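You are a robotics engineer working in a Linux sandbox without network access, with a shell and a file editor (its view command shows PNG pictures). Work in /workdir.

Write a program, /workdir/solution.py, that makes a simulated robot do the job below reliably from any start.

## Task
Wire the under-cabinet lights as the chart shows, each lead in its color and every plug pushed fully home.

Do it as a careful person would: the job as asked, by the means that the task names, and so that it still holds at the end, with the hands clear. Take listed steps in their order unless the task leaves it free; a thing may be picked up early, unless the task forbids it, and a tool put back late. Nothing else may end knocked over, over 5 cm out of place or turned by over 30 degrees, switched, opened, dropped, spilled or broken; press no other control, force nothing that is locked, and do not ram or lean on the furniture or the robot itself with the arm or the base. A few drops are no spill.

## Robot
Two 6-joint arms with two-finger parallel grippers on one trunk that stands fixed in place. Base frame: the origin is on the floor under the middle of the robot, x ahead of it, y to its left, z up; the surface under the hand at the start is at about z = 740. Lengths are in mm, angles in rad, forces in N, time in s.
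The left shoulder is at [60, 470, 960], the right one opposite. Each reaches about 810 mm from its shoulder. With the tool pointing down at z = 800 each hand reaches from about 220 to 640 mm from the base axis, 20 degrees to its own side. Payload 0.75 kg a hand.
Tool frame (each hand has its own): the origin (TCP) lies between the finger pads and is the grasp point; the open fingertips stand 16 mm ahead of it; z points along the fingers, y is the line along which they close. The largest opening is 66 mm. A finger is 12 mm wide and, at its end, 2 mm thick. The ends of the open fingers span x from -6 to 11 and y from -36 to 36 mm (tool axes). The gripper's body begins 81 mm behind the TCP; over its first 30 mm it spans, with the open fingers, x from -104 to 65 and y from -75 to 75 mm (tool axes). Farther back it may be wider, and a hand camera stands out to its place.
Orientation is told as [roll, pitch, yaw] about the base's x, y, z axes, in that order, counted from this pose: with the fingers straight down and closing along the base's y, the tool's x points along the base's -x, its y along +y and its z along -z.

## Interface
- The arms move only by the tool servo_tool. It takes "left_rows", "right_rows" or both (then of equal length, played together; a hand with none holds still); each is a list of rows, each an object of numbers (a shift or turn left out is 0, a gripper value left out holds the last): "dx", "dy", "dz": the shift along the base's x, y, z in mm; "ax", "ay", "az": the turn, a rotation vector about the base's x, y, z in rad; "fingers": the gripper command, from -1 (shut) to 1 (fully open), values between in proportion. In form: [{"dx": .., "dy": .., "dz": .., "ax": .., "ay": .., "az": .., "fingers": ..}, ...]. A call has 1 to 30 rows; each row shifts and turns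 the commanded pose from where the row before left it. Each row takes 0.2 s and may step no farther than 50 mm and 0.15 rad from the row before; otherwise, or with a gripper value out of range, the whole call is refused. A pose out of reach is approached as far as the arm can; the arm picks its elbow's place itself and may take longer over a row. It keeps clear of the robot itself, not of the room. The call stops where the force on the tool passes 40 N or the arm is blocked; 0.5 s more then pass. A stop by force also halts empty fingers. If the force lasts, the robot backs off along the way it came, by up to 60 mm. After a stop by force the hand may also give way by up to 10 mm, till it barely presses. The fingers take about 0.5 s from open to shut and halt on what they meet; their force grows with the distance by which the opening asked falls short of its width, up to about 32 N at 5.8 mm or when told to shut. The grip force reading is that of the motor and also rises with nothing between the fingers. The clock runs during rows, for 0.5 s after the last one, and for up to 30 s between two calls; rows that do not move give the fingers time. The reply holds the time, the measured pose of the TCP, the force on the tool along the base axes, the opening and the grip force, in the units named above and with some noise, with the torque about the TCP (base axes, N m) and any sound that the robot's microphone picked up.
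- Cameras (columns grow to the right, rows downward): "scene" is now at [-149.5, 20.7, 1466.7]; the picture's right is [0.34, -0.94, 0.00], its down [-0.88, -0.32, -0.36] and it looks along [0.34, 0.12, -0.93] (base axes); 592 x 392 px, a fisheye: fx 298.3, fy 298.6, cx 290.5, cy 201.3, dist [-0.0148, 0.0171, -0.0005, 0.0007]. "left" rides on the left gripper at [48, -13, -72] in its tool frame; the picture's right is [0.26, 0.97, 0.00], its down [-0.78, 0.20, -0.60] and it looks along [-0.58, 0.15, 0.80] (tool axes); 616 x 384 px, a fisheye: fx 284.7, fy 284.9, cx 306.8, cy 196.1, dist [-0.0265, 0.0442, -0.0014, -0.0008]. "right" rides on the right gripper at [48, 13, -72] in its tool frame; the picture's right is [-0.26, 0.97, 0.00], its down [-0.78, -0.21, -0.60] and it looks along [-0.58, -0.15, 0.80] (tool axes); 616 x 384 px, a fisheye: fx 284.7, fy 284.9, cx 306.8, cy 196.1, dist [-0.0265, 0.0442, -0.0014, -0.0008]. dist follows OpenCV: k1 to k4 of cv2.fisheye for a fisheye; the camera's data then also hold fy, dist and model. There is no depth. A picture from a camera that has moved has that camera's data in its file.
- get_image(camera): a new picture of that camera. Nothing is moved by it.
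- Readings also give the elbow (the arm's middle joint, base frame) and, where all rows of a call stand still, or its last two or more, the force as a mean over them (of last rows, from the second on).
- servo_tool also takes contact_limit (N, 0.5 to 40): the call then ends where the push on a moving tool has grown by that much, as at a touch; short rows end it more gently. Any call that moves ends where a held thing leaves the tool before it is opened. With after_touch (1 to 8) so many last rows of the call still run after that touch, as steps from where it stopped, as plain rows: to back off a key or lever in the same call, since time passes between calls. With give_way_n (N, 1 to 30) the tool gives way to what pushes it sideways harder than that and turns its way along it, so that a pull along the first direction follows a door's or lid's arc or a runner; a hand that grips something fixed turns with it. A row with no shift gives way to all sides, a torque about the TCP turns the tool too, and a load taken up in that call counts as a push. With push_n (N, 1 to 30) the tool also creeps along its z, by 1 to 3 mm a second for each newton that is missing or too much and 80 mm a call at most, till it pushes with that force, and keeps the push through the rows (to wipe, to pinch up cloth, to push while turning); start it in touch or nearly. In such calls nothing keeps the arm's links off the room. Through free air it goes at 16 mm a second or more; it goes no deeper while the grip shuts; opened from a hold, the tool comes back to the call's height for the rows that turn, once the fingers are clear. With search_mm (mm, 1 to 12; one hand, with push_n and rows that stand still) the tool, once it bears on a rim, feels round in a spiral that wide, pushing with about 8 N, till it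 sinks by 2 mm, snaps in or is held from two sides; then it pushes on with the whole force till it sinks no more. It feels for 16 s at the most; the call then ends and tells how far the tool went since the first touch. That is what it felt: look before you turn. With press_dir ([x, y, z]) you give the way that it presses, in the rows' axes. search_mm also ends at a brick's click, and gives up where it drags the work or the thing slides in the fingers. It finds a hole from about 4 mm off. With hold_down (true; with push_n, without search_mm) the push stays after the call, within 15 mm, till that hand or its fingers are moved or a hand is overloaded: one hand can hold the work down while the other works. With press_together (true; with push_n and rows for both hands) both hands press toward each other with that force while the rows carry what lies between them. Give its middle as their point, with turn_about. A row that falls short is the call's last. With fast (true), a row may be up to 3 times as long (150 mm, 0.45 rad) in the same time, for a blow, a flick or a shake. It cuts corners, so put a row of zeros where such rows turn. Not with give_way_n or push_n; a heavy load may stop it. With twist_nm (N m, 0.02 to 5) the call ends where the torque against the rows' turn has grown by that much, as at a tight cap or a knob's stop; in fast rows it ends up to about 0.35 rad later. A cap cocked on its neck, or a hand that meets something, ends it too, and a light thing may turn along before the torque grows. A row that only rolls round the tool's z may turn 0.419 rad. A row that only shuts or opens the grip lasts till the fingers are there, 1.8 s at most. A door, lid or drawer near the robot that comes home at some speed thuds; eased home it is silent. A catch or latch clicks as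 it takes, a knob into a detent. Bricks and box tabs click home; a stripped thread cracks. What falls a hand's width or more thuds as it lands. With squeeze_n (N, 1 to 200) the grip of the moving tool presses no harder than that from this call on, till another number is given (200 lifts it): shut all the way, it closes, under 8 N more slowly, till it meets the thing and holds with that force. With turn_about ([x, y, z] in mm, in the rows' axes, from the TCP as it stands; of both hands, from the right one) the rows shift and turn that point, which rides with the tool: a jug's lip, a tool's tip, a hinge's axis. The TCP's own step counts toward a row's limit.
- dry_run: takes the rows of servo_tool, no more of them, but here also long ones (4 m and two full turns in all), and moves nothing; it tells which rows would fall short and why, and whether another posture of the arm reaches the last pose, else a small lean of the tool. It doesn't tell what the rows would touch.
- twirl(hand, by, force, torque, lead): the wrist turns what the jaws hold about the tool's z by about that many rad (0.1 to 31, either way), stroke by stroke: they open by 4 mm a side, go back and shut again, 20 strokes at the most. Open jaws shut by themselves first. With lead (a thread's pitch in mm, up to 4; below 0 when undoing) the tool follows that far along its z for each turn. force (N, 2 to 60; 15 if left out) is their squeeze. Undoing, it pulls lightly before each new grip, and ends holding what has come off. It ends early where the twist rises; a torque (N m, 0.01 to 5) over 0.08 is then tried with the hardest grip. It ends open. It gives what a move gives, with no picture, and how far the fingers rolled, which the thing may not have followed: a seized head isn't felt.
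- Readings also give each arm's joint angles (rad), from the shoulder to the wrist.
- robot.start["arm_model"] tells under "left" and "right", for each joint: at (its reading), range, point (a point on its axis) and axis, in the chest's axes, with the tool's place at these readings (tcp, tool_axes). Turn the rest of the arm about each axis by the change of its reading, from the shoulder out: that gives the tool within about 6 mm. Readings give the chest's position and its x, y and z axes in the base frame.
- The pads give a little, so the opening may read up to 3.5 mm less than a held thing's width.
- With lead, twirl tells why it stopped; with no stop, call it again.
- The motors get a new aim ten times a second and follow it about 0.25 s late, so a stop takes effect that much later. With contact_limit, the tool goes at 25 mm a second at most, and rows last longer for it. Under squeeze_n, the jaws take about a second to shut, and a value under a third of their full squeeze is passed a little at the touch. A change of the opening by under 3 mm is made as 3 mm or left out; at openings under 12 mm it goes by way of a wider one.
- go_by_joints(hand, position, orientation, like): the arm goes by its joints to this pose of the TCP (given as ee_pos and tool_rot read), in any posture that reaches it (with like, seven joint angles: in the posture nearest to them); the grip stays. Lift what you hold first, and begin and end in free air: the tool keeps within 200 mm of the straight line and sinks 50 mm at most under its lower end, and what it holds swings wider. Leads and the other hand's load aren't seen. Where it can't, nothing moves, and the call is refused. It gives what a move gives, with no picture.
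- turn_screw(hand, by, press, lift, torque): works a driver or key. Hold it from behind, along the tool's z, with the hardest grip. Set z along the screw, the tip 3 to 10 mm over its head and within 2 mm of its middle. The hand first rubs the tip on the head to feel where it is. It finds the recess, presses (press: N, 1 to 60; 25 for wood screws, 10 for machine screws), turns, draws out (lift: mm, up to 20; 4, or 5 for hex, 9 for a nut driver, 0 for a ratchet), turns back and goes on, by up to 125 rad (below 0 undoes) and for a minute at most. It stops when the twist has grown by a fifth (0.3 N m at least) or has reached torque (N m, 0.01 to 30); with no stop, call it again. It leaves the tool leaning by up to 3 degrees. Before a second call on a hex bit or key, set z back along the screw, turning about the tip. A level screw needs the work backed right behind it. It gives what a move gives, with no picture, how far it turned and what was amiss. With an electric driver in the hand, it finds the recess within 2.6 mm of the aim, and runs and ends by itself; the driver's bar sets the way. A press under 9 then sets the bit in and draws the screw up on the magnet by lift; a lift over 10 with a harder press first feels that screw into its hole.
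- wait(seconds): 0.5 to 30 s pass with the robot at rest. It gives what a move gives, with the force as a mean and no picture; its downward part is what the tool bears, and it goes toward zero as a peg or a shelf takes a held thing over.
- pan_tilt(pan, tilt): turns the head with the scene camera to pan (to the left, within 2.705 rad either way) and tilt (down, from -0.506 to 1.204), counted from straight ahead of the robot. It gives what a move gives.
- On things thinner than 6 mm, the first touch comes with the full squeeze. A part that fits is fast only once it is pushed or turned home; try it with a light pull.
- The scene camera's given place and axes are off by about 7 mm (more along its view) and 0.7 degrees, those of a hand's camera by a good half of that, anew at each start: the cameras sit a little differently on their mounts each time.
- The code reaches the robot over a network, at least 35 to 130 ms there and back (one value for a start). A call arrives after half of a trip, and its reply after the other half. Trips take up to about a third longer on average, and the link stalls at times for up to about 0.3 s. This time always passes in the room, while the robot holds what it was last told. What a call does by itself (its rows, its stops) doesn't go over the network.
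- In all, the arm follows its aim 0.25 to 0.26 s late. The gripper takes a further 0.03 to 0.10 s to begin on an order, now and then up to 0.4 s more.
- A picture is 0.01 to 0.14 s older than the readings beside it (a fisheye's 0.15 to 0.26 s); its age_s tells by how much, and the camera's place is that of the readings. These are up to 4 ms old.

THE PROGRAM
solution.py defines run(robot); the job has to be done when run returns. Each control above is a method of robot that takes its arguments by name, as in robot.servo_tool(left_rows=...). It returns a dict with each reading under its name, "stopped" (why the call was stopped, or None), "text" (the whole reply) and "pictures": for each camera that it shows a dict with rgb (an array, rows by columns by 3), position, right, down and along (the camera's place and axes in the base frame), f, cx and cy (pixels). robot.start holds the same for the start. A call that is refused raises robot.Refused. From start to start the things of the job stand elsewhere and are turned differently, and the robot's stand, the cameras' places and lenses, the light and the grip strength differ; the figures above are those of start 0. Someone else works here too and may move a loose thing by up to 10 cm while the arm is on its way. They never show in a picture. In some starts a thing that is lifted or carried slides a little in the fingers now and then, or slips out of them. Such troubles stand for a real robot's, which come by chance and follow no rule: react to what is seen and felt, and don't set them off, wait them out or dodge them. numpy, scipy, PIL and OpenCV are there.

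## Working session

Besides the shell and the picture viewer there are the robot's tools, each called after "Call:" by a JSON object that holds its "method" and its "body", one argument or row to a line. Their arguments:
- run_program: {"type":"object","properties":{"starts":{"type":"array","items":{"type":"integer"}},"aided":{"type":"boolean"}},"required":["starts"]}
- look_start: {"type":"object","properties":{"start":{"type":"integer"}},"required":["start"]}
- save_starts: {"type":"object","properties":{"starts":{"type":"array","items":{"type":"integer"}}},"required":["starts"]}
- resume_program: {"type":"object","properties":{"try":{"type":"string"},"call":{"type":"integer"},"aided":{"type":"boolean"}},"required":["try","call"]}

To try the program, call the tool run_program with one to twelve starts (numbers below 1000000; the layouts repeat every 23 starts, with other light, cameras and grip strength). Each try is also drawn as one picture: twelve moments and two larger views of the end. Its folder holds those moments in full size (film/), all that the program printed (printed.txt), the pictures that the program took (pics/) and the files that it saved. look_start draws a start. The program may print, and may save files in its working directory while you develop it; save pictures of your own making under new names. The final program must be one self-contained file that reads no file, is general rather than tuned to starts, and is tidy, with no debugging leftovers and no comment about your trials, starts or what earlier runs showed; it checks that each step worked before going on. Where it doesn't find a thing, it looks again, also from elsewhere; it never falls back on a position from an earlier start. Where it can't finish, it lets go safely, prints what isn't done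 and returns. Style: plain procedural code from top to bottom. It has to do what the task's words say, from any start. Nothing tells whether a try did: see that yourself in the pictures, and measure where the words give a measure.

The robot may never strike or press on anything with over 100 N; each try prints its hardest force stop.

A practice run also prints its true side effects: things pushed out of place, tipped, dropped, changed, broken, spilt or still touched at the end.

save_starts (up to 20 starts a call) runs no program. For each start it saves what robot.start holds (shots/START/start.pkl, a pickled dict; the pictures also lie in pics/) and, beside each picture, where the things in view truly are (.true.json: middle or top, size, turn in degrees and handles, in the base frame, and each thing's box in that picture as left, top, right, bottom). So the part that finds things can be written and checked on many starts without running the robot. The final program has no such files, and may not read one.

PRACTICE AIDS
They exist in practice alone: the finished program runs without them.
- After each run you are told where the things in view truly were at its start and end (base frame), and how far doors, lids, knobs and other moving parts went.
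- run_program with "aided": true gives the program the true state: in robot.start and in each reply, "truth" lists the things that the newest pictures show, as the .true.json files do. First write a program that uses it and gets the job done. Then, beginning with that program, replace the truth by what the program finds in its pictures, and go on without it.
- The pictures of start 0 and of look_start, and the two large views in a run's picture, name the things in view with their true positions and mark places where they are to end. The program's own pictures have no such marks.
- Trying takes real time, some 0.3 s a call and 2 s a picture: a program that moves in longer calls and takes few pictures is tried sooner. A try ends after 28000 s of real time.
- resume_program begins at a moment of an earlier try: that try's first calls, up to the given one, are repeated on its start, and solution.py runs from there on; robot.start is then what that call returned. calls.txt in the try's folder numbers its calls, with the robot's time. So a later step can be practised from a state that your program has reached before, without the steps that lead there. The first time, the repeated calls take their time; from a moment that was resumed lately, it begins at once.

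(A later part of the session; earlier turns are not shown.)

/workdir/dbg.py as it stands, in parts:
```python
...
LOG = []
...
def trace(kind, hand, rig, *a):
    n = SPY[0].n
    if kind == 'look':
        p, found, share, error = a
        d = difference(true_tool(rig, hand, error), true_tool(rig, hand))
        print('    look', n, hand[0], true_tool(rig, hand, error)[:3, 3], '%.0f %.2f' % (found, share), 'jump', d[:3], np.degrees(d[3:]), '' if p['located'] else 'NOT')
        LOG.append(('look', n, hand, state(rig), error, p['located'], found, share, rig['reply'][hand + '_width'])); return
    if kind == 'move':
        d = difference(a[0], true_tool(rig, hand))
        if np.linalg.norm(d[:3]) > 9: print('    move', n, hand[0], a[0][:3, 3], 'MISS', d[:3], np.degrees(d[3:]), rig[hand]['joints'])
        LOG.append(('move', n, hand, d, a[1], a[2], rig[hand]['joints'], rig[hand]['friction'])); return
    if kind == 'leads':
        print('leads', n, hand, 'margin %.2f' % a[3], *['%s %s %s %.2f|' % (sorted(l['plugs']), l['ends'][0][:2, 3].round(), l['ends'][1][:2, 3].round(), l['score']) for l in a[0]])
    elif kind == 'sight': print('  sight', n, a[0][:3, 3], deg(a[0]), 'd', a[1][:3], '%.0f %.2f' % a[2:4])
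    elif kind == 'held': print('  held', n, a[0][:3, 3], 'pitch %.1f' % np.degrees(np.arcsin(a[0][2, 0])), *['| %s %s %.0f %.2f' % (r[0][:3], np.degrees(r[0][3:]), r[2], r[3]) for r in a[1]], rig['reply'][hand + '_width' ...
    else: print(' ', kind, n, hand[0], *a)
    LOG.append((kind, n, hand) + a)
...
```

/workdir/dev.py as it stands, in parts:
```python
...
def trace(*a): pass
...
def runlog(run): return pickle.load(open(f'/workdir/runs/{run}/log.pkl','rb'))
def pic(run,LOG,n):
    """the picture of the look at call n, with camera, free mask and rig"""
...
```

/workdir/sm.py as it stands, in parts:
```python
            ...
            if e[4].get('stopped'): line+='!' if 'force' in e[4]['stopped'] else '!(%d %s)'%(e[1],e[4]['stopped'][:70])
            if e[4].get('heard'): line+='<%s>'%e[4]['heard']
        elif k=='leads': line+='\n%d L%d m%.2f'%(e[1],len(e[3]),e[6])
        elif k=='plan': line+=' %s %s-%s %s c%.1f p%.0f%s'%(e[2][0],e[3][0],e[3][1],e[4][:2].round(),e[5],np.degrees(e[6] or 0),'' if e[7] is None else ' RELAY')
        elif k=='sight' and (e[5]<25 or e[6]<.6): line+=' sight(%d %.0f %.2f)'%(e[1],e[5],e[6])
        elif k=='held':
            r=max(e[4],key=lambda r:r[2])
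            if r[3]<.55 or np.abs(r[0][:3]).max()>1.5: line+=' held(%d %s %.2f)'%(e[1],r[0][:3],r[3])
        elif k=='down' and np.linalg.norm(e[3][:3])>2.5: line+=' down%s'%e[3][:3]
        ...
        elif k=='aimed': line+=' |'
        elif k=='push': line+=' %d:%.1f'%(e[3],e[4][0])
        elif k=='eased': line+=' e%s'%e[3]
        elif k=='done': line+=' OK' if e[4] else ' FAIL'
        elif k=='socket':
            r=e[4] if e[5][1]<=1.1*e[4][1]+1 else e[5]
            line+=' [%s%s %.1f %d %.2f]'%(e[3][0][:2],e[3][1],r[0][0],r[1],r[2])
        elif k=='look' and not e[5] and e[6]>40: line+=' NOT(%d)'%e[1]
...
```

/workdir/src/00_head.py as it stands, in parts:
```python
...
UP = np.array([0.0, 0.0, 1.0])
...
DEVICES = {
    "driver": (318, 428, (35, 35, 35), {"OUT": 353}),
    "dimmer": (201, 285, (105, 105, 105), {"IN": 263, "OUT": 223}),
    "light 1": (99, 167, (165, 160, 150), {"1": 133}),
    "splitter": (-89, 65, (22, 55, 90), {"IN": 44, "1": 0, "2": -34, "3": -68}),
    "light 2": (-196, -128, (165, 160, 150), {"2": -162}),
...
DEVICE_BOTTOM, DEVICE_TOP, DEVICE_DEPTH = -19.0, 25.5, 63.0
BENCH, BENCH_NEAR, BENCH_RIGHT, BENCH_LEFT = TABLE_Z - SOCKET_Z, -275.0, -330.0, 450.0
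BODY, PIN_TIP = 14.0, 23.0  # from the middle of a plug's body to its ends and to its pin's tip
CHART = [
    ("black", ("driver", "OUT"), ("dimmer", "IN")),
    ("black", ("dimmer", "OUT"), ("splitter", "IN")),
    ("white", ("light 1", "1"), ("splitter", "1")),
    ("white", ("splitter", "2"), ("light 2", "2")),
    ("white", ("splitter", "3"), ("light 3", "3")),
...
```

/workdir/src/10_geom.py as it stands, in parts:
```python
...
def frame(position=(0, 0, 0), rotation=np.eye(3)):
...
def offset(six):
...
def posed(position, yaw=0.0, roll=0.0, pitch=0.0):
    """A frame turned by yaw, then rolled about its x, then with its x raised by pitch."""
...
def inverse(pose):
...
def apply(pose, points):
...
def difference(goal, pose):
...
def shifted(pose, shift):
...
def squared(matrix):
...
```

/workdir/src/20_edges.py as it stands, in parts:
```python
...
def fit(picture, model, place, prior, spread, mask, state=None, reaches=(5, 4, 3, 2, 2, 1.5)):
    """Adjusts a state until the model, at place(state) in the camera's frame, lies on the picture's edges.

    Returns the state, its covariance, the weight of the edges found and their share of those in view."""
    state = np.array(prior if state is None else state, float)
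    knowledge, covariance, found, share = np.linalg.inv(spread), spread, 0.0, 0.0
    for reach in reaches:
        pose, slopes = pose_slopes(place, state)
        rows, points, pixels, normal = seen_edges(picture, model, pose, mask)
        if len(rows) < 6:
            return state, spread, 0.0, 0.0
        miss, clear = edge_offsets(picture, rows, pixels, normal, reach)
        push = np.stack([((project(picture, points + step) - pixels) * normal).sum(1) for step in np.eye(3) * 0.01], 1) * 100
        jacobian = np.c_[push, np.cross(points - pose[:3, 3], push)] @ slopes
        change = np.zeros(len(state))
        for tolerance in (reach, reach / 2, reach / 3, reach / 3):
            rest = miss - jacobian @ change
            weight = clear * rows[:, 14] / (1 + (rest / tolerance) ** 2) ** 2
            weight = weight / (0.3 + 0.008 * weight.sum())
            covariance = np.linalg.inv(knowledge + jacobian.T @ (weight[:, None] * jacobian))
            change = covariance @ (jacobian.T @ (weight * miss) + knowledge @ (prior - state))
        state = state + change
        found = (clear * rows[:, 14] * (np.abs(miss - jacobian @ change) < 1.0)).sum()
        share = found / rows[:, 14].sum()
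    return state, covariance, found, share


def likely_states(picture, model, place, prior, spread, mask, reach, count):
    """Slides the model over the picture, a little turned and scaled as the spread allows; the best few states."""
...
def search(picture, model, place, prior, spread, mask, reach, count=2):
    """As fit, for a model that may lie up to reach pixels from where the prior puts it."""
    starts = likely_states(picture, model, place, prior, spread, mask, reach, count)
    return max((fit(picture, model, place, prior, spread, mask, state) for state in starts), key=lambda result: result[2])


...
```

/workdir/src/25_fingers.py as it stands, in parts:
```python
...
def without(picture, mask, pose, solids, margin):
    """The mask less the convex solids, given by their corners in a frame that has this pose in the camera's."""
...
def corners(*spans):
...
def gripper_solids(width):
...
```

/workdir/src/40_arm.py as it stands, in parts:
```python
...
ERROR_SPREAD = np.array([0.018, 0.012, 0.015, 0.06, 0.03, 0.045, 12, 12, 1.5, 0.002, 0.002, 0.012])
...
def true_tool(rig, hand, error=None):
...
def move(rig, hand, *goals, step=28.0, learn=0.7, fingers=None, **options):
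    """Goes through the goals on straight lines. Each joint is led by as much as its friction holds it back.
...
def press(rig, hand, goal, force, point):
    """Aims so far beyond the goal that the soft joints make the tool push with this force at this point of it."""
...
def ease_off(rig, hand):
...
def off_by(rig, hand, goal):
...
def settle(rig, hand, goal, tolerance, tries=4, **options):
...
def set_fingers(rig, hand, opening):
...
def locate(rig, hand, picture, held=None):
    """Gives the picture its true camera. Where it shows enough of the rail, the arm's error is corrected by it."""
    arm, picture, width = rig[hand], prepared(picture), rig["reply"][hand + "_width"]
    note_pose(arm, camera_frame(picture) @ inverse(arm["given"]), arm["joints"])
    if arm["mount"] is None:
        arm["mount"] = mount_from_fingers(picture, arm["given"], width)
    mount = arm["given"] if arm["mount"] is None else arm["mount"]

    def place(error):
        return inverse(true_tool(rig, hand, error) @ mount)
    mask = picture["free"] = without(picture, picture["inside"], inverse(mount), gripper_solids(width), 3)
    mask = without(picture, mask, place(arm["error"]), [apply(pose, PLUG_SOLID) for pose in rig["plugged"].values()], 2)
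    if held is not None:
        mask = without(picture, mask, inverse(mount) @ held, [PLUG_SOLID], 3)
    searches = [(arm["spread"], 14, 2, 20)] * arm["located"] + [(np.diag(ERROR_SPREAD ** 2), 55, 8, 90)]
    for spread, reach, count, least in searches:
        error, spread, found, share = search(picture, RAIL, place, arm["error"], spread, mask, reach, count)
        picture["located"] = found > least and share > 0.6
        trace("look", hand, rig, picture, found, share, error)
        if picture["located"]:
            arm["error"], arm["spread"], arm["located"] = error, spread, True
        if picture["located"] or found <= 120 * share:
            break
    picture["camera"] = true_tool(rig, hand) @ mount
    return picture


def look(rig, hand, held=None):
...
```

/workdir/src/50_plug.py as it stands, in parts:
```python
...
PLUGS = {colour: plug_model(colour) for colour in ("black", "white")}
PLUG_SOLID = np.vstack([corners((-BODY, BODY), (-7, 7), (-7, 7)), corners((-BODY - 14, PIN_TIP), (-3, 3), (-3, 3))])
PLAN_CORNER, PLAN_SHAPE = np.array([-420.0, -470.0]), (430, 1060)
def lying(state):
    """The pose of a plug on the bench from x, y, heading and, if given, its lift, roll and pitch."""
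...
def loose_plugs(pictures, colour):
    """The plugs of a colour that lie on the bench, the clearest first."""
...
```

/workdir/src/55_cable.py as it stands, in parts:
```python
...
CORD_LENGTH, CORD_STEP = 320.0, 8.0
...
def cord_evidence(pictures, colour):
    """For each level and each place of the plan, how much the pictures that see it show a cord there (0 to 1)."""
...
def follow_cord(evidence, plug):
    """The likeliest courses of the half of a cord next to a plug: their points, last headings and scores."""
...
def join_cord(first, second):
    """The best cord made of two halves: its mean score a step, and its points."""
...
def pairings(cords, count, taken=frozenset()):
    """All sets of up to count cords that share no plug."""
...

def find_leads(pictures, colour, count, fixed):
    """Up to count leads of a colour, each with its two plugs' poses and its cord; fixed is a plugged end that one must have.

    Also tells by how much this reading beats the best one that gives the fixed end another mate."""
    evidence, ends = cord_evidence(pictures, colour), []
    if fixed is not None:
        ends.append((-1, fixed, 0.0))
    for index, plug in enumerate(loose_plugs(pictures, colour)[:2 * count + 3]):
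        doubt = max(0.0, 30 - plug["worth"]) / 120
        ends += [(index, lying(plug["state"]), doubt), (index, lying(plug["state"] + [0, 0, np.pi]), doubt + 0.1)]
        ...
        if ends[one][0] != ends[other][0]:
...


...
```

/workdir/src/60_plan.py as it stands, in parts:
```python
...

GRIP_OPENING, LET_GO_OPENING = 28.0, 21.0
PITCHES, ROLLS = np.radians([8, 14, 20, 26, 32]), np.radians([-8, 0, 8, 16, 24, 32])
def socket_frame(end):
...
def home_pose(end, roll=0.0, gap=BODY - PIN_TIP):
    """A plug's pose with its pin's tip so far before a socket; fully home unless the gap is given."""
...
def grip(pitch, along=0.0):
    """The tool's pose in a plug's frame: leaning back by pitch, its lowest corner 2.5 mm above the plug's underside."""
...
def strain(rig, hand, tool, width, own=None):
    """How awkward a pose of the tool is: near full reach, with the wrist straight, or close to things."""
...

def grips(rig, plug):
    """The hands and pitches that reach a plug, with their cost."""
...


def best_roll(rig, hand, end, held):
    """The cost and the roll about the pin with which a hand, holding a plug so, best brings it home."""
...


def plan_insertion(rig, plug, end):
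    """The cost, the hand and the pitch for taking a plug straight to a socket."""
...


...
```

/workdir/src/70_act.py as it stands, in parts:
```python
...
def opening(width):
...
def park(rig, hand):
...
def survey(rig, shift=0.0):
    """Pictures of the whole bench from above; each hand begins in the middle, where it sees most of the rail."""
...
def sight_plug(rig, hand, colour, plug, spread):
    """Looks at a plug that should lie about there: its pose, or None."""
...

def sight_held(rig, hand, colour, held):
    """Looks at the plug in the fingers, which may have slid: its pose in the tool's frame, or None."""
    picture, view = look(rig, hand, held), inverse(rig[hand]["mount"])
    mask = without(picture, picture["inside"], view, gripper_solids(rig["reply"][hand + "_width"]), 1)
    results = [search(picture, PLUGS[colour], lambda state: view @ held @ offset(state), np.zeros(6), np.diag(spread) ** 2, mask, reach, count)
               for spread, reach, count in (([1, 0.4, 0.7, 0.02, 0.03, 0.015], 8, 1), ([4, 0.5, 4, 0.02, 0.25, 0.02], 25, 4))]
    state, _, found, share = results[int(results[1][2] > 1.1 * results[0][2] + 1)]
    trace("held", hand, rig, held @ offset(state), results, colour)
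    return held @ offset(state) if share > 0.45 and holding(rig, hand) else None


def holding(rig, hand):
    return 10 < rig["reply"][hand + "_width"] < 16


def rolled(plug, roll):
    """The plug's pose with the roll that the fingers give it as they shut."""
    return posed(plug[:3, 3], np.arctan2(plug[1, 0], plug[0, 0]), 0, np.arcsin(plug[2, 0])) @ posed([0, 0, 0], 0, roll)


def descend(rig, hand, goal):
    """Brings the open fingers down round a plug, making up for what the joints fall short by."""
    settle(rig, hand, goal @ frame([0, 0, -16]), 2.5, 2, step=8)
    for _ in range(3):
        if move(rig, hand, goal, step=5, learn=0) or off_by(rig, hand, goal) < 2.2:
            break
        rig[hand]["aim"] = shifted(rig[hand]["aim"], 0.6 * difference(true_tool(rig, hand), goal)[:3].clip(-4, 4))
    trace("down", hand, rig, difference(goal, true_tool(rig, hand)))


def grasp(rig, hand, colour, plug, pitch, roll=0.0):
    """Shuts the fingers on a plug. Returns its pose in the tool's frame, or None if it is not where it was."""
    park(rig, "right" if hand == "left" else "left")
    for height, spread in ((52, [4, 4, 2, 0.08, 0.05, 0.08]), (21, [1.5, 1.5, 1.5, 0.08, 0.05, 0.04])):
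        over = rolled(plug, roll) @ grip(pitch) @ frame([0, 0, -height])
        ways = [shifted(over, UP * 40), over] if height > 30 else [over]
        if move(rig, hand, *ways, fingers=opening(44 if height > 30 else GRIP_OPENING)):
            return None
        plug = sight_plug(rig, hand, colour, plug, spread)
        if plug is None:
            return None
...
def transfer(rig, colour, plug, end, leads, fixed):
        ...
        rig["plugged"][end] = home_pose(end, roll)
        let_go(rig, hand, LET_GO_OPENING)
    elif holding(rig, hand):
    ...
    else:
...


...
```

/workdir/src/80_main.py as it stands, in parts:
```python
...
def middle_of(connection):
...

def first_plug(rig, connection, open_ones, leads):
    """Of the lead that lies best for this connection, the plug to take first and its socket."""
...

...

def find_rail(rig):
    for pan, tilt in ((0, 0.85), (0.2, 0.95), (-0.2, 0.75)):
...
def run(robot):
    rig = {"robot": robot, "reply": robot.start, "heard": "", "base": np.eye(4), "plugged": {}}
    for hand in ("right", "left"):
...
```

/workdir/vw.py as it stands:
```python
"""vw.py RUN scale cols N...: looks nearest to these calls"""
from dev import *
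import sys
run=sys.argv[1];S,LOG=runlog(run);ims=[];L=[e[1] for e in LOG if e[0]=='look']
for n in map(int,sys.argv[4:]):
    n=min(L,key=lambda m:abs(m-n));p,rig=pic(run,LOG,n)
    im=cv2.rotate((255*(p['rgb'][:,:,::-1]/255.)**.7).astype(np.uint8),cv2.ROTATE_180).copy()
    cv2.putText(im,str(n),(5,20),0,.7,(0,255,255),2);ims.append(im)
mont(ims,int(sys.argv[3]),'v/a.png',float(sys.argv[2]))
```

View /workdir/v/a.png

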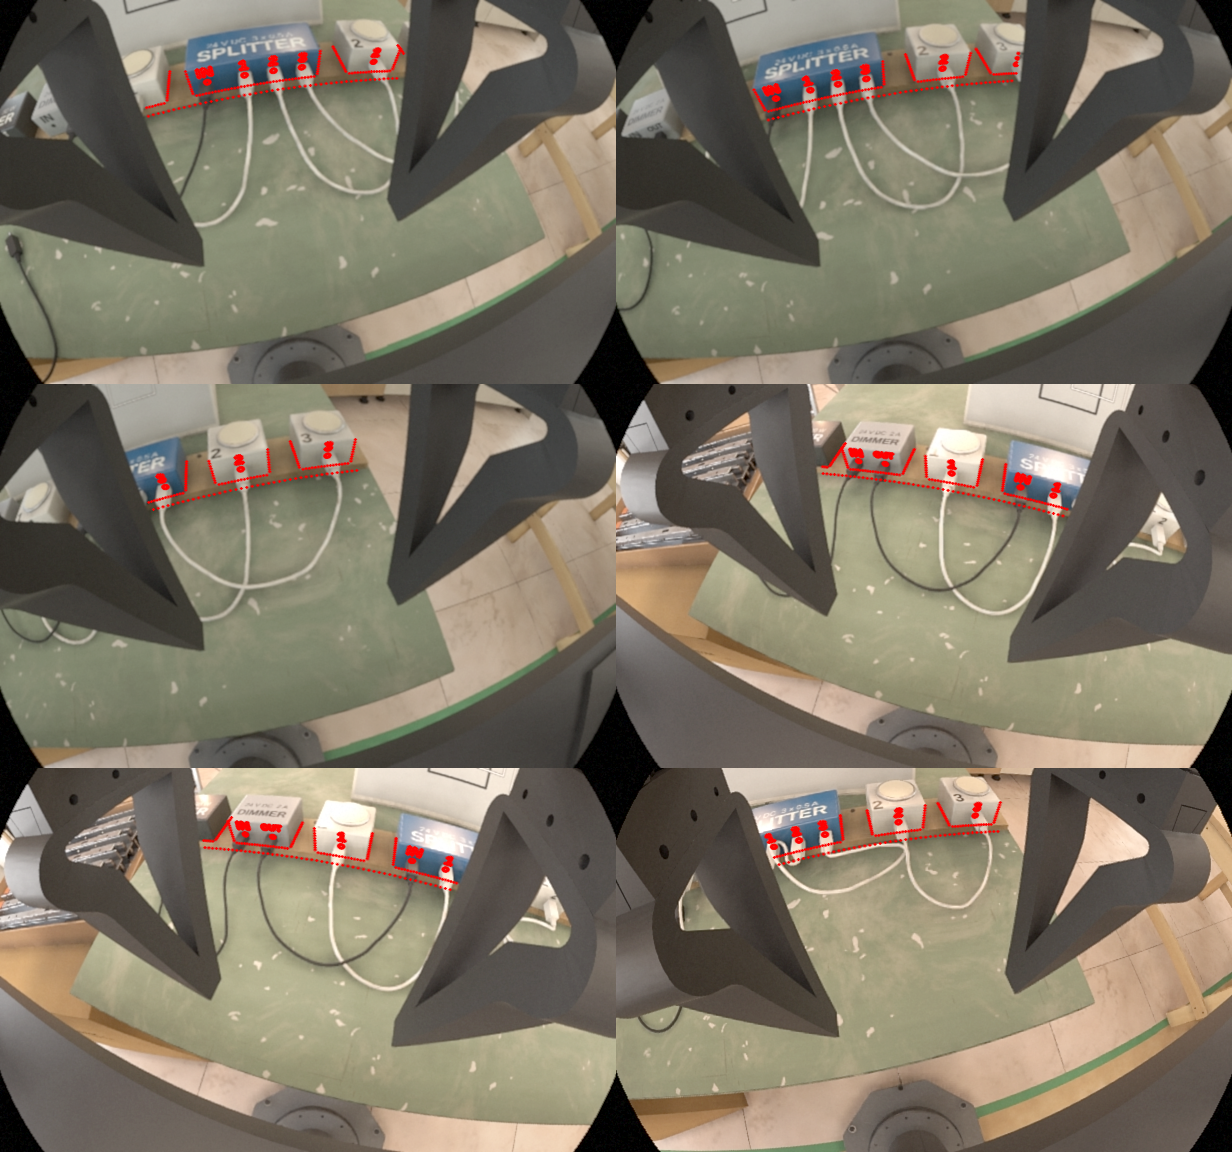

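```bash
cd /workdir
python3 - <<'E'
s=open('src/20_edges.py').read()
s=s.replace("starts = likely_states(picture, model, place, prior, spread, mask, reach, count)","starts = [prior] + likely_states(picture, model, place, prior, spread, mask, reach, count)")
s=s.replace("    if len(rows) < 6:\n        return [prior]","    if len(rows) < 6:\n        return []")
open('src/20_edges.py','w').write(s)

s=open('src/40_arm.py').read()
s=s.replace('''[(arm["spread"], 14, 2, 20)] * arm["located"] + [(np.diag(ERROR_SPREAD ** 2), 55, 8, 90)]
    for spread, reach, count, least in searches:''','''[(arm["spread"], 14, 2, 20, 0.5)] * arm["located"] + [(np.diag(ERROR_SPREAD ** 2), 55, 8, 90, 0.6)]
    for spread, reach, count, least, least_share in searches:''').replace("found > least and share > 0.6","found > least and share > least_share")
open('src/40_arm.py','w').write(s)

s=open('src/50_plug.py').read()
s=s.replace('''PLUG_SOLID =''','''# Seen from behind, as in the fingers or in a socket, the body hides the pin and the sleeve hides part of the body.
FROM_BEHIND = {colour: model[(model[:, 0] < BODY) & ~((model[:, 6] < -0.5) & (model[:, 8] < -0.5) & (np.abs(model[:, 1]) < 4))]
               for colour, model in PLUGS.items()}
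PLUG_SOLID =''',1)
open('src/50_plug.py','w').write(s)

s=open('src/55_cable.py').read()
a=s.index('def find_leads')
s=s[:a]+'''def open_leads(rig, pictures, evidence, colour):
    """The leads of a colour that have a loose plug. Each has a margin: by how much it beats any other reading of the bench."""
    pairs = [pair for other, *pair in CHART if other == colour and not all(end in rig["plugged"] for end in pair)]
    fixed = [end for pair in pairs for end in pair if end in rig["plugged"]]
    ends = [(end, rig["plugged"][end], 1.0) for end in fixed]
    for index, plug in enumerate(loose_plugs(pictures, colour)[:2 * len(pairs) + 3] if pairs else []):
        trust = min(0.0, plug["worth"] - 30) / 120
        ends += [(index, lying(plug["state"]), trust), (index, lying(plug["state"] + [0, 0, np.pi]), trust - 0.1)]
    cords = []
    for one, other in itertools.combinations([end + (follow_cord(evidence, end[1]),) for end in ends], 2):
        if one[0] != other[0] and other[0] not in fixed:
            score, points = join_cord(one[3], other[3])
            place, bonus = rig["mates"].get(one[0], (0, 0))
            score += one[2] + other[2] - 0.25 + bonus * (np.linalg.norm(other[1][:3, 3] - place) < 12)
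            if score > (one[0] in fixed):
                cords.append({"colour": colour, "plugs": {one[0], other[0]}, "socket": one[0] if one[0] in fixed else None,
                              "ends": [one[1], other[1]], "points": points, "score": score})
    readings = sorted(pairings(sorted(cords, key=lambda cord: -cord["score"])[:25], len(pairs)), key=total_score, reverse=True)
    for lead in readings[0]:
        rival = next(leads for leads in readings if all(other["plugs"] != lead["plugs"] for other in leads))
        lead["margin"] = total_score(readings[0]) - total_score(rival)
    return readings[0]


def total_score(leads):
    return sum(lead["score"] for lead in leads)


def read_bench(rig, pictures):
    """The leads that have a loose plug, and the cords of those that are plugged in at both ends."""
    leads, cords = [], []
    for colour in ("black", "white"):
        evidence = cord_evidence(pictures, colour)
        leads += open_leads(rig, pictures, evidence, colour)
        for other, *pair in CHART:
            if other == colour and all(end in rig["plugged"] for end in pair):
                cords.append(join_cord(*[follow_cord(evidence, rig["plugged"][end]) for end in pair])[1])
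    trace("bench", "b", rig, leads, cords)
    return leads, cords


def things_around(plug, leads, cords):
    """Balls, as x, y, z and radius, that stand for all that lies on the bench but this plug and the start of its cord."""
    balls = []
    for points, ends in [(lead["points"], lead["ends"]) for lead in leads] + [(cord, []) for cord in cords]:
        if any(end is plug for end in ends):
            points = points[6:] if ends[0] is plug else points[:-6]
        balls += [np.c_[np.linspace(points[:-1], points[1:], 3, endpoint=False).reshape(-1, 3), np.full(3 * len(points) - 3, 2.0)]]
        balls += [np.c_[apply(end, corners((-20, -9, 0, 9, 19), [0], [0])), (4, 8, 8, 8, 3)] for end in ends if end is not plug]
    return np.vstack(balls)
'''
open('src/55_cable.py','w').write(s)

s=open('src/60_plan.py').read()
s=s.replace("GRIP_OPENING, LET_GO_OPENING = 28.0, 21.0","WIDE, NARROW = 28.0, 21.0  # openings of the fingers round a plug")
s=s.replace("LET_GO_OPENING","NARROW")
a=s.index('def grips'); b=s.index('def best_roll'); c=s.index('def plan_insertion')
s=s[:a]+s[b:c]+'''def clutter(tool, width, things):
    """How much other plugs and cords lie under or between the open fingers."""
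    x, y, z = apply(inverse(tool), things[:, :3]).T
    height = np.maximum(16 - z, 0)
    room = np.max([-1.5 - 0.35 * height - x, x - 8.1 - 0.21 * height, np.abs(y) - width / 2 - 2.7 - 0.1 * height], 0) - things[:, 3]
    return (np.clip(6 - room.min(), 0, 12) / 2) ** 2


def grips(rig, plug, things, places, widths=(WIDE, NARROW)):
    """The ways to take a plug at these places along it, the best first: cost, hand, pitch, place and opening."""
    options = []
    for pitch, along, width in itertools.product(PITCHES, places, widths):
        tool = plug @ grip(pitch, along)
        cost = clutter(tool, width, things) + ((pitch - 0.35) / 0.15) ** 2 + abs(along) / 8 + 2 * (width < WIDE)
        options += [(cost + strain(rig, hand, tool, width), hand, pitch, along, width) for hand in SIDE]
    return sorted(option for option in options if option[0] < np.inf)


def plan_insertion(rig, plug, end, things, places=(0, -5, 3), widths=(WIDE, NARROW)):
    """The best grip for taking a plug straight to a socket; its cost includes the push."""
    best = (np.inf,)
    for cost, hand, pitch, along, width in grips(rig, plug, things, places, widths):
        if cost < best[0]:
            best = min(best, (cost + best_roll(rig, hand, end, inverse(grip(pitch, along)))[0], hand, pitch, along, width))
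    return best


def plan_relay(rig, plug, end, things, anchor):
    """The cost, the grip and the free place for moving a plug aside, so that it can go to its socket from there."""
    spots = []
    for x, y in corners(np.arange(-230, -70, 20), np.arange(BENCH_RIGHT + 50, BENCH_LEFT - 50, 20)):
        spot, way = lying([x, y, 0]), np.hypot(x - plug[0, 3], y - plug[1, 3])
        if way > 35 and (anchor is None or 90 < np.linalg.norm(spot[:3, 3] - anchor) < 0.8 * CORD_LENGTH):
            room = min((np.linalg.norm(things[:, :2] - [x + along, y], axis=1) - things[:, 3]).min() for along in (-15, 0, 15))
            spots.append(((max(0, 28 - room) / 5) ** 2 + way / 50 + abs(y - socket_frame(end)[1, 3]) / 150 + (x < -170), x, y))
    options, ways = [(np.inf, None, None)], grips(rig, plug, things, (0, 9, -10, -20, -30, -40))
    ways = [way for hand in SIDE for way in [way for way in ways if way[1] == hand][:2]]
    for cost, x, y in sorted(spots)[:60]:
        spot = lying([x, y, 0])
        there = min(((way[0] + strain(rig, way[1], spot @ grip(*way[2:4]), way[4]), way) for way in ways), default=(np.inf,))
        if cost + there[0] < options[0][0]:
            options.append((cost + there[0] + plan_insertion(rig, spot, end, things, [0], [WIDE])[0], there[1], spot))
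            options.sort(key=lambda option: option[0])
    return options[0]
'''
open('src/60_plan.py','w').write(s)

s=open('src/70_act.py').read()
a=s.index('def sight_held')
s=s[:a]+'''def sight_held(rig, hand, colour, held):
    """The pose of the plug in the fingers: as before unless the picture shows that it has slid; None if it is lost."""
    picture, view = look(rig, hand, held), inverse(rig[hand]["mount"])
    mask = without(picture, picture["inside"], view, gripper_solids(rig["reply"][hand + "_width"]), 1)
    model = FROM_BEHIND[colour]

    def place(state):
        return view @ held @ offset(state)
    still = fit(picture, model, place, np.zeros(6), np.diag([0.3, 0.3, 0.3, 0.01, 0.006, 0.01]) ** 2, mask, reaches=(3, 2, 1.5))
    slid = search(picture, model, place, np.zeros(6), np.diag([4, 0.4, 3, 0.01, 0.12, 0.01]) ** 2, mask, 25, 4)
    trace("held", hand, rig, held, (still, slid), colour)
    if not holding(rig, hand):
        return None
    if slid[3] < max(0.5, still[3] + 0.15):
        return held
    return held @ offset(slid[0])


def holding(rig, hand):
    return 10 < rig["reply"][hand + "_width"] < 14.5


def levelled(plug):
    """The plug's pose without its roll: the fingers square it up as they shut."""
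    return posed(plug[:3, 3], np.arctan2(plug[1, 0], plug[0, 0]), 0, np.arcsin(plug[2, 0]))


def shut_on(rig, hand, plug, tool):
    """Brings the open fingers down round a plug and shuts them. Returns the plug's pose in the tool's frame."""
    settle(rig, hand, tool @ frame([0, 0, -16]), 2.5, 2, step=8)
    for _ in range(3):
        if move(rig, hand, tool, step=5, learn=0) or off_by(rig, hand, tool) < 2.2:
            break
        rig[hand]["aim"] = shifted(rig[hand]["aim"], 0.6 * difference(true_tool(rig, hand), tool)[:3].clip(-4, 4))
    trace("down", hand, rig, difference(tool, true_tool(rig, hand)))
    held = inverse(true_tool(rig, hand)) @ plug
    set_fingers(rig, hand, 0)
    trace("shut", hand, rig, rig["reply"][hand + "_width"])
    return frame(held[:3, 3] * [1, 0, 1], squared(np.c_[held[:3, 0] * [1, 0, 1], [0, 1, 0], held[:3, 2] * [1, 0, 1]]))


def take(rig, colour, plug, way, things):
    """Grips a plug on the bench and lifts it. Returns its pose in the tool's frame, or None if that fails."""
    _, hand, pitch, along, width = way
    park(rig, "right" if hand == "left" else "left")
    for height, spread in ((52, [4, 4, 2, 0.08, 0.05, 0.08]), (21, [1.5, 1.5, 1.5, 0.08, 0.05, 0.04])):
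        over = levelled(plug) @ grip(pitch, along) @ frame([0, 0, -height])
        ways = [shifted(over, UP * 40), over] if height > 30 else [over]
        if move(rig, hand, *ways, fingers=opening(44 if height > 30 else width)):
            return None
        seen = sight_plug(rig, hand, colour, plug, spread)
        if seen is None and height > 30:
            return None
        plug = plug if seen is None else seen
    held = shut_on(rig, hand, levelled(plug), levelled(plug) @ grip(pitch, along))
    if along > -BODY and not holding(rig, hand):
        let_go(rig, hand, width)
        return None
    # A cord that lies over the plug's nose is shed by drawing the plug back from under it.
    tool, (x, y, _) = true_tool(rig, hand), apply(inverse(plug), things[:, :3]).T
    back = np.max(np.where((x > along) & (x < PIN_TIP + 2) & (np.abs(y) < 10), PIN_TIP + 12 - x, 0)) * -plug[:3, 0]
    trace("back", hand, rig, np.linalg.norm(back))
    move(rig, hand, shifted(tool, back + UP * 3), shifted(tool, back + UP * 35), step=10)
    return held


def let_go(rig, hand, width):
    set_fingers(rig, hand, width)
    move(rig, hand, true_tool(rig, hand) @ frame([0, 0, -45]), step=12, learn=1.0)


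def carry(rig, hand, goal):
    """Takes what is held over the things on the bench and down to the goal; False if something holds it back."""
    tool = true_tool(rig, hand)
    return not move(rig, hand, shifted(tool, UP * max(0, 30 - tool[2, 3])), shifted(goal, UP * max(0, 35 - goal[2, 3])), goal, step=20)


def lay_down(rig, hand, spot, held):
    goal = shifted(spot, UP * 2) @ inverse(held)
    if not carry(rig, hand, shifted(goal, UP * 15)):
        goal = shifted(true_tool(rig, hand), UP * (goal - true_tool(rig, hand))[2, 3])
    move(rig, hand, goal, step=5, learn=0)
    let_go(rig, hand, WIDE)


def pin_place(rig, hand, end, held):
    """Where the held plug's pin ends, from the mouth of the socket."""
    return apply(inverse(socket_frame(end)) @ true_tool(rig, hand) @ held, [PIN_TIP, 0, 0])


def push_home(rig, hand, end, roll, held):
    """Pushes the plug straight ahead, ever harder, till it snaps in. Returns False where its pin stands beside the hole."""
    rig["heard"], stops, entered = "", 0, True
    for force in (5, 10, 14, 18, 22, 26, 30):
        depth = np.clip(pin_place(rig, hand, end, held)[0] + 1.5 - force / 20, 1.5, PIN_TIP - BODY)
        stops += bool(press(rig, hand, home_pose(end, roll, -depth) @ inverse(held), np.array([force, 0, 0]), held[:3, 3]))
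        pin = pin_place(rig, hand, end, held)
        trace("push", hand, rig, force, pin, rig["reply"][hand + "_contact_force"])
        entered = "snap" in rig["heard"] or (np.linalg.norm(pin[1:]) < 2.5 and (force < 10 or pin[0] > 2.3))
        if "snap" in rig["heard"] or not entered or not holding(rig, hand) or stops == 3:
            break
    ease_off(rig, hand)
    trace("eased", hand, rig, pin_place(rig, hand, end, held))
    return entered


def plug_in(rig, hand, colour, end, roll, held):
    """Lines the held plug up with a socket and pushes it in; False if its pin does not get into the hole."""
    if not carry(rig, hand, home_pose(end, roll, 26) @ inverse(held)):
        return False
    for attempt, aside in enumerate(([0, 0], [0, 0], [0, -1.3], [0, 1.3])):
        for gap in (26, 12):
            if (attempt or gap < 20) and move(rig, hand, home_pose(end, roll, gap) @ inverse(held), step=8):
                return False
            held = sight_held(rig, hand, colour, held)
            if held is None or strain(rig, hand, home_pose(end, roll) @ inverse(held), 14, end) == np.inf:
                return False
        aimed = held @ frame([0, *aside])
        for gap in (8, 3.5) * 4:
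            move(rig, hand, home_pose(end, roll, gap) @ inverse(aimed), step=8)
            if gap < 5 and np.linalg.norm(pin_place(rig, hand, end, aimed)[1:]) < 0.9:
                break
        trace("aimed", hand, rig, pin_place(rig, hand, end, aimed))
        move(rig, hand, home_pose(end, roll, -2) @ inverse(aimed), step=8, learn=0)
        if push_home(rig, hand, end, roll, aimed):
            return True
    return False


def depth_at(rig, hand, colour, end, roll):
    """How far the plug that the hand's camera sees in a socket stands out of its place; None if it sees none."""
    picture = look(rig, hand)
    view, (right, left, shade, _) = inverse(picture["camera"]), DEVICES[end[0]]
    mask = picture["free"]
    if colour == "black" and sum(shade) < 200:
        mask = without(picture, mask, view, [corners((0, DEVICE_DEPTH), (right, left), (DEVICE_BOTTOM, DEVICE_TOP))], 2)
    results = [fit(picture, FROM_BEHIND[colour], lambda state: view @ home_pose(end, roll) @ offset(state), np.r_[-out, np.zeros(5)],
                   np.diag([1.0, 0.7, 0.5, 0.15, 0.02, 0.02]) ** 2, mask, reaches=(4, 3, 2, 1.5)) for out in (0, 4.5)]
    state, _, found, share = results[int(results[1][3] > results[0][3] + 0.05)]
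    trace("socket", hand, rig, end, *[(r[0][:3], round(r[2]), round(r[3], 2)) for r in results])
    return -state[0] if found > 8 and share > 0.5 else None


def check(rig, colour, end):
    """Looks whether a plug is home, and pushes it on if it is only partly in. One that is gone counts as loose again."""
    roll = np.arcsin(rig["plugged"][end][2, 1])
    _, hand, pitch = min((strain(rig, hand, home_pose(end, roll) @ grip(pitch), NARROW, end) + ((pitch - 0.35) / 0.15) ** 2, hand, pitch)
                         for hand in SIDE for pitch in PITCHES)
    park(rig, "right" if hand == "left" else "left")
    there = False
    for view in ([-8, 0, -55], [-20, 8, -70], [5, -8, -60], [-8, 0, -50]):
        tool, goal = true_tool(rig, hand), home_pose(end, roll) @ grip(pitch) @ frame(view)
        move(rig, hand, shifted(tool, UP * max(0, 60 - tool[2, 3])), shifted(goal, UP * 10), goal, fingers=1.0)
        out = depth_at(rig, hand, colour, end, roll)
        there = there or out is not None
        if out is not None and out < 2.4:
            return True
        if out is not None:
            plug = home_pose(end, roll) @ frame([-out, 0, 0])
            move(rig, hand, plug @ grip(pitch) @ frame([0, 0, -25]), fingers=opening(NARROW + 3))
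            look(rig, hand)
            held = shut_on(rig, hand, plug, plug @ grip(pitch))
            if holding(rig, hand):
                push_home(rig, hand, end, roll, held)
            let_go(rig, hand, NARROW)
    if not there:
        del rig["plugged"][end]
    return False


def transfer(rig, lead, plug, end, things, aside):
    """Brings one plug to its socket. Where it is hard to get at, or aside is set, it is moved to a free place instead."""
    colour, way, spot = lead["colour"], plan_insertion(rig, plug, end, things), None
    if way[0] > 9 or aside:
        relay = plan_relay(rig, plug, end, things, None if lead["socket"] is None else lead["ends"][0][:3, 3])
        if relay[0] + 3 < way[0] or (aside and relay[0] < 20):
            _, way, spot = relay
    trace("plan", "p", rig, end, plug[:3, 3], way, spot)
    held = None if way[0] == np.inf else take(rig, colour, plug, way, things)
    if held is None:
        return
    hand = way[1]
    if spot is None:
        seen = sight_held(rig, hand, colour, held)
        cost, roll = (np.inf, 0) if seen is None else best_roll(rig, hand, end, seen)
        if cost < np.inf and plug_in(rig, hand, colour, end, roll, seen):
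            snapped = "snap" in rig["heard"]
            let_go(rig, hand, NARROW)
            rig["plugged"][end] = home_pose(end, roll)
            mate = lead["ends"][0 if lead["ends"][1] is plug else 1]
            rig["mates"][end] = (mate[:3, 3], min(0.25, lead["margin"]))
            if not snapped:
                check(rig, colour, end)
            trace("done", hand, rig, end, end in rig["plugged"])
            return
        trace("done", hand, rig, end, False)
        if not holding(rig, hand):
            let_go(rig, hand, WIDE)
            return
        move(rig, hand, shifted(true_tool(rig, hand), [-12, 0, 0]), learn=0)
    lay_down(rig, hand, plug if spot is None else spot, held)
'''
open('src/70_act.py','w').write(s)

s=open('src/80_main.py').read()
a=s.index('def first_plug'); b=s.index('def find_rail')
s=s[:a]+'''def lead_for(rig, connection, leads):
    """The lead that is already plugged in at one end of this connection or, with none, the loose one that lies best for it."""
    if any(end in rig["plugged"] for end in connection[1:]):
        return next((lead for lead in leads if lead["socket"] in connection[1:]), None)
    leads = [lead for lead in leads if lead["colour"] == connection[0] and lead["socket"] is None]
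    untouched = [other for other in CHART if other[0] == connection[0] and not any(end in rig["plugged"] for end in other[1:])]

    def way(pair):
        return np.sum(((pair[1]["ends"][0][:3, 3] + pair[1]["ends"][1][:3, 3]) / 2 - middle_of(pair[0])) ** 2)
    orders = [dict(zip(chosen, leads)) for chosen in itertools.permutations(untouched, min(len(leads), len(untouched))) if connection in chosen]
    return min(orders, key=lambda order: sum(map(way, order.items())), default={}).get(connection)


def first_plug(rig, connection, lead, leads, cords):
    """The plug of a loose lead to take first, and its socket: the cord should not come to lie over the other plug."""
    plugs = sorted(lead["ends"], key=lambda plug: plug[1, 3])
    ends = sorted(connection[1:], key=lambda end: socket_frame(end)[1, 3])

    def cost(side):
        apart = (socket_frame(ends[side])[1, 3] - plugs[1 - side][1, 3]) * (2 * side - 1)
        effort = plan_insertion(rig, plugs[side], ends[side], things_around(plugs[side], leads, cords))[0]
        return (max(0, 70 - apart) / 25) ** 2 + (max(0, apart - 170) / 60) ** 2 + min(12, effort) / 4
    side = min((0, 1), key=cost)
    return plugs[side], ends[side]


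def wire(rig, connection):
    """Plugs a lead in at both ends. The bench is looked over anew before each plug is taken."""
    doubts = 0
    for _ in range(8):
        empty = [end for end in connection[1:] if end not in rig["plugged"]]
        if not empty:
            return
        leads, cords = read_bench(rig, survey(rig, (0, 30, -30)[doubts % 3]))
        lead = lead_for(rig, connection, leads)
        unsure = lead is None or (len(empty) == 1 and lead["margin"] < 0.12)
        doubts = doubts + 1 if unsure else 0
        if lead is None or doubts == 1:
            continue
        plug, end = first_plug(rig, connection, lead, leads, cords) if len(empty) == 2 else (lead["ends"][1], empty[0])
        transfer(rig, lead, plug, end, things_around(plug, leads, cords), aside=doubts in (2, 3))


'''+s[b:]
s=s.replace('"plugged": {}}','"plugged": {}, "mates": {}}')
open('src/80_main.py','w').write(s)

s=open('dbg.py').read()
a=s.index("    if kind == 'leads':"); b=s.index("    elif kind == 'sight'")
s=s[:a]+'''    if kind == 'bench':
        print('bench', n, *['%s %s %s %s %.2f m%.2f|' % (l['colour'][0], l['socket'], l['ends'][0][:2, 3].round(), l['ends'][1][:2, 3].round(), l['score'], l['margin']) for l in a[0]])
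'''+s[b:]
open('dbg.py','w').write(s)
s=open('sm.py').read()
a=s.index("        elif k=='leads'"); b=s.index("        elif k=='sight'")
s=s[:a]+'''        elif k=='bench': line+='\\n%d L%d'%(e[1],len(e[3])+len(e[4]))+''.join(' m%.2f'%l['margin'] for l in e[3] if l['socket'] and l['margin']<.4)
        elif k=='plan':
            w=e[5];line+=' %s%s %s '%(e[3][0][:2],e[3][1],e[4][:2].round())+('NOWAY' if len(w)<2 else '%s c%.0f p%.0f'%(w[1][0],w[0],np.degrees(w[2]))+(' a%d'%w[3] if w[3] else '')+(' n' if w[4]<28 else ''))+('' if e[6] is None else ' RELAY%s'%e[6][:2,3])
        elif k=='back' and e[3]>0: line+=' back%.0f'%e[3]
'''+s[b:]
s=s.replace("""            r=max(e[4],key=lambda r:r[2])
            if r[3]<.55 or np.abs(r[0][:3]).max()>1.5: line+=' held(%d %s %.2f)'%(e[1],r[0][:3],r[3])""","""            a,r=e[4]
            if r[3]>=max(.5,a[3]+.15): line+=' SLID(%d %s %.0f %.2f>%.2f)'%(e[1],r[0][:3],np.degrees(r[0][4]),r[3],a[3])
            elif a[3]<.4: line+=' held(%d %.2f)'%(e[1],a[3])""")
s=s.replace("r=e[4] if e[5][1]<=1.1*e[4][1]+1 else e[5]\n            line+=","r=e[4] if e[5][2]<=e[4][2]+.05 else e[5]\n            if r[0][0]<-1.5 or r[2]<.6 or r[1]<12: line+=")
s=s.replace("elif k=='push': line+=' %d:%.1f'%(e[3],e[4][0])","elif k=='push': line+=' %.1f'%(e[4][0])").replace("line+=' e%s'%e[3]","line+=' e%s'%e[3] if e[3][0]<8 else ''").replace("'<%s>'%e[4]['heard']","'*' if e[4]['heard']=='snap' else '<%d %s>'%(e[1],e[4]['heard'])")
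open('sm.py','w').write(s)
E
./build.sh
cat > t15.py <<'E'
from dev import *
import sys
# slide detector on old pictures, anchored at the grasp geometry
for k in range(4):
    run=f'014_start{k}';S,LOG=runlog(run);out=[];new=False
    for e in LOG:
        if e[0]=='shut': new=True
        if e[0]!='held': continue
        if new:
            r=e[4][int(e[4][1][2]>1.1*e[4][0][2]+1)];held=e[3]@inverse(offset(r[0]));new=False;out.append('\n'+e[5][0]+str(e[1]))
        p,rig=pic(run,LOG,e[1]);h=p['hand'];view=inverse(rig[h]['mount'])
        mask=without(p,p['inside'],view,gripper_solids(p['width']),1);model=FROM_BEHIND[e[5]]
        place=lambda s:view@held@offset(s)
        still = fit(p, model, place, np.zeros(6), np.diag([0.3, 0.3, 0.3, 0.01, 0.006, 0.01]) ** 2, mask, reaches=(3, 2, 1.5))
        slid = search(p, model, place, np.zeros(6), np.diag([4, 0.4, 3, 0.01, 0.12, 0.01]) ** 2, mask, 25, 4)
        out.append('%.2f/%.2f'%(still[3],slid[3])+('(%.1f %.1f %.0f)'%(slid[0][0],slid[0][2],np.degrees(slid[0][4])) if slid[3]>still[3]+.1 else ''))
    print(run,*out)
E
python3 t15.py
```

```text
1244 solution.py
014_start0 
w40 0.93/0.93 0.91/0.91 0.91/0.91 
w96 0.93/0.93 0.93/0.91 0.93/0.93 0.91/0.91 0.93/0.93 
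b165 0.65/0.65 0.70/0.74 0.69/0.76 
b223 0.76/0.78 0.65/0.79(-0.0 0.5 -1) 0.62/0.62 
b275 0.69/0.84(-0.3 -1.0 -1) 0.47/0.59(-0.5 1.2 -4) 0.47/0.62(0.1 -1.5 -1) 0.55/0.69(-0.4 -0.8 -1) 0.43/0.61(-0.3 -0.9 -1) 
w437 0.93/0.93 0.93/0.93 0.93/0.93 
w494 0.68/0.74 0.96/0.93 0.90/0.93 
w544 0.90/0.90 0.93/0.96 0.96/0.96 
w596 0.82/0.86 0.93/0.93 0.93/0.96 
b701 0.88/0.89 0.64/0.76(-1.0 4.6 -9) 0.59/0.60
014_start1 
w39 0.90/0.90 0.96/0.96 0.93/0.93 
w91 0.87/0.91 0.96/0.96 0.96/0.96 
w142 0.88/0.92 0.96/0.96 0.93/0.93 
w191 0.89/0.94 0.92/0.96 0.92/0.96 
w240 0.55/0.73(-1.2 0.5 -1) 0.96/0.93 0.96/0.93 
w291 0.93/0.90 0.96/0.96 0.93/0.93 
b342 0.79/0.83 0.64/0.73 0.51/0.59 0.50/0.64(-0.7 -0.2 2) 0.57/0.61 0.56/0.61 0.54/0.57 0.57/0.54 
b431 0.72/0.77 0.59/0.67 0.51/0.63(-0.3 -0.1 -1) 
b481 0.74/0.77 0.51/0.65(-0.7 0.3 -2) 0.52/0.71(-0.8 0.4 -2) 
b531 0.67/0.72 0.65/0.67 0.54/0.57 
b618 0.58/0.65 0.49/0.63(-0.6 1.8 -4) 0.53/0.61 
b668 0.62/0.69 0.70/0.77 0.58/0.58
014_start2 
b57 0.84/0.84 0.50/0.50 
b97 0.88/0.88 0.53/0.61 
b137 0.83/0.87 0.50/0.61(0.4 -0.6 3) 
b177 0.70/0.74 0.60/0.61 0.59/0.59 
b229 0.58/0.62 0.53/0.41 
b269 0.72/0.75 0.57/0.64 0.57/0.57 
w329 0.91/0.88 0.93/0.91 0.93/0.91 
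w384 0.70/0.89(0.2 1.2 3) 0.69/0.89(0.0 1.2 2) 0.70/0.90(0.1 1.2 2) 
w429 0.91/0.91 0.91/0.91 0.93/0.93 
w475 0.77/0.92(-0.6 -0.5 1) 0.88/0.90 0.88/0.90 
w529 0.78/0.89(-0.8 -0.4 0) 0.58/0.67 0.38/0.52(-0.9 -0.2 1) 
w572 0.31/0.84(2.2 -0.1 -1) 0.26/0.88(2.7 -0.2 -0) 0.36/0.87(2.4 0.0 0) 
w620 0.88/0.93 0.93/0.96 0.93/0.96 
b712 0.87/0.91 0.61/0.64 0.54/0.68(0.3 0.9 -0) 
b799 0.70/0.73 0.52/0.53
014_start3 
w35 0.92/0.92 0.96/0.96 0.96/0.96 
w81 0.76/0.76 0.93/0.93 0.89/0.93 
w126 0.65/0.70 
w163 0.78/0.73 0.85/0.86 0.77/0.77 
w256 0.78/0.85 0.79/0.85 0.79/0.85 
w301 0.88/0.88 0.93/0.90 0.93/0.93 
w346 0.65/0.68 0.77/0.78 0.76/0.77 0.74/0.76 0.68/0.80(-1.3 0.2 2) 0.68/0.70 0.68/0.78(-0.6 -0.5 1) 
b428 0.72/0.82(-1.1 0.7 -0) 0.60/0.70(-1.4 1.4 -3) 0.69/0.75 
b628 0.86/0.90 0.59/0.67 0.72/0.73 
b714 0.69/0.72 0.75/0.76 0.56/0.59
```

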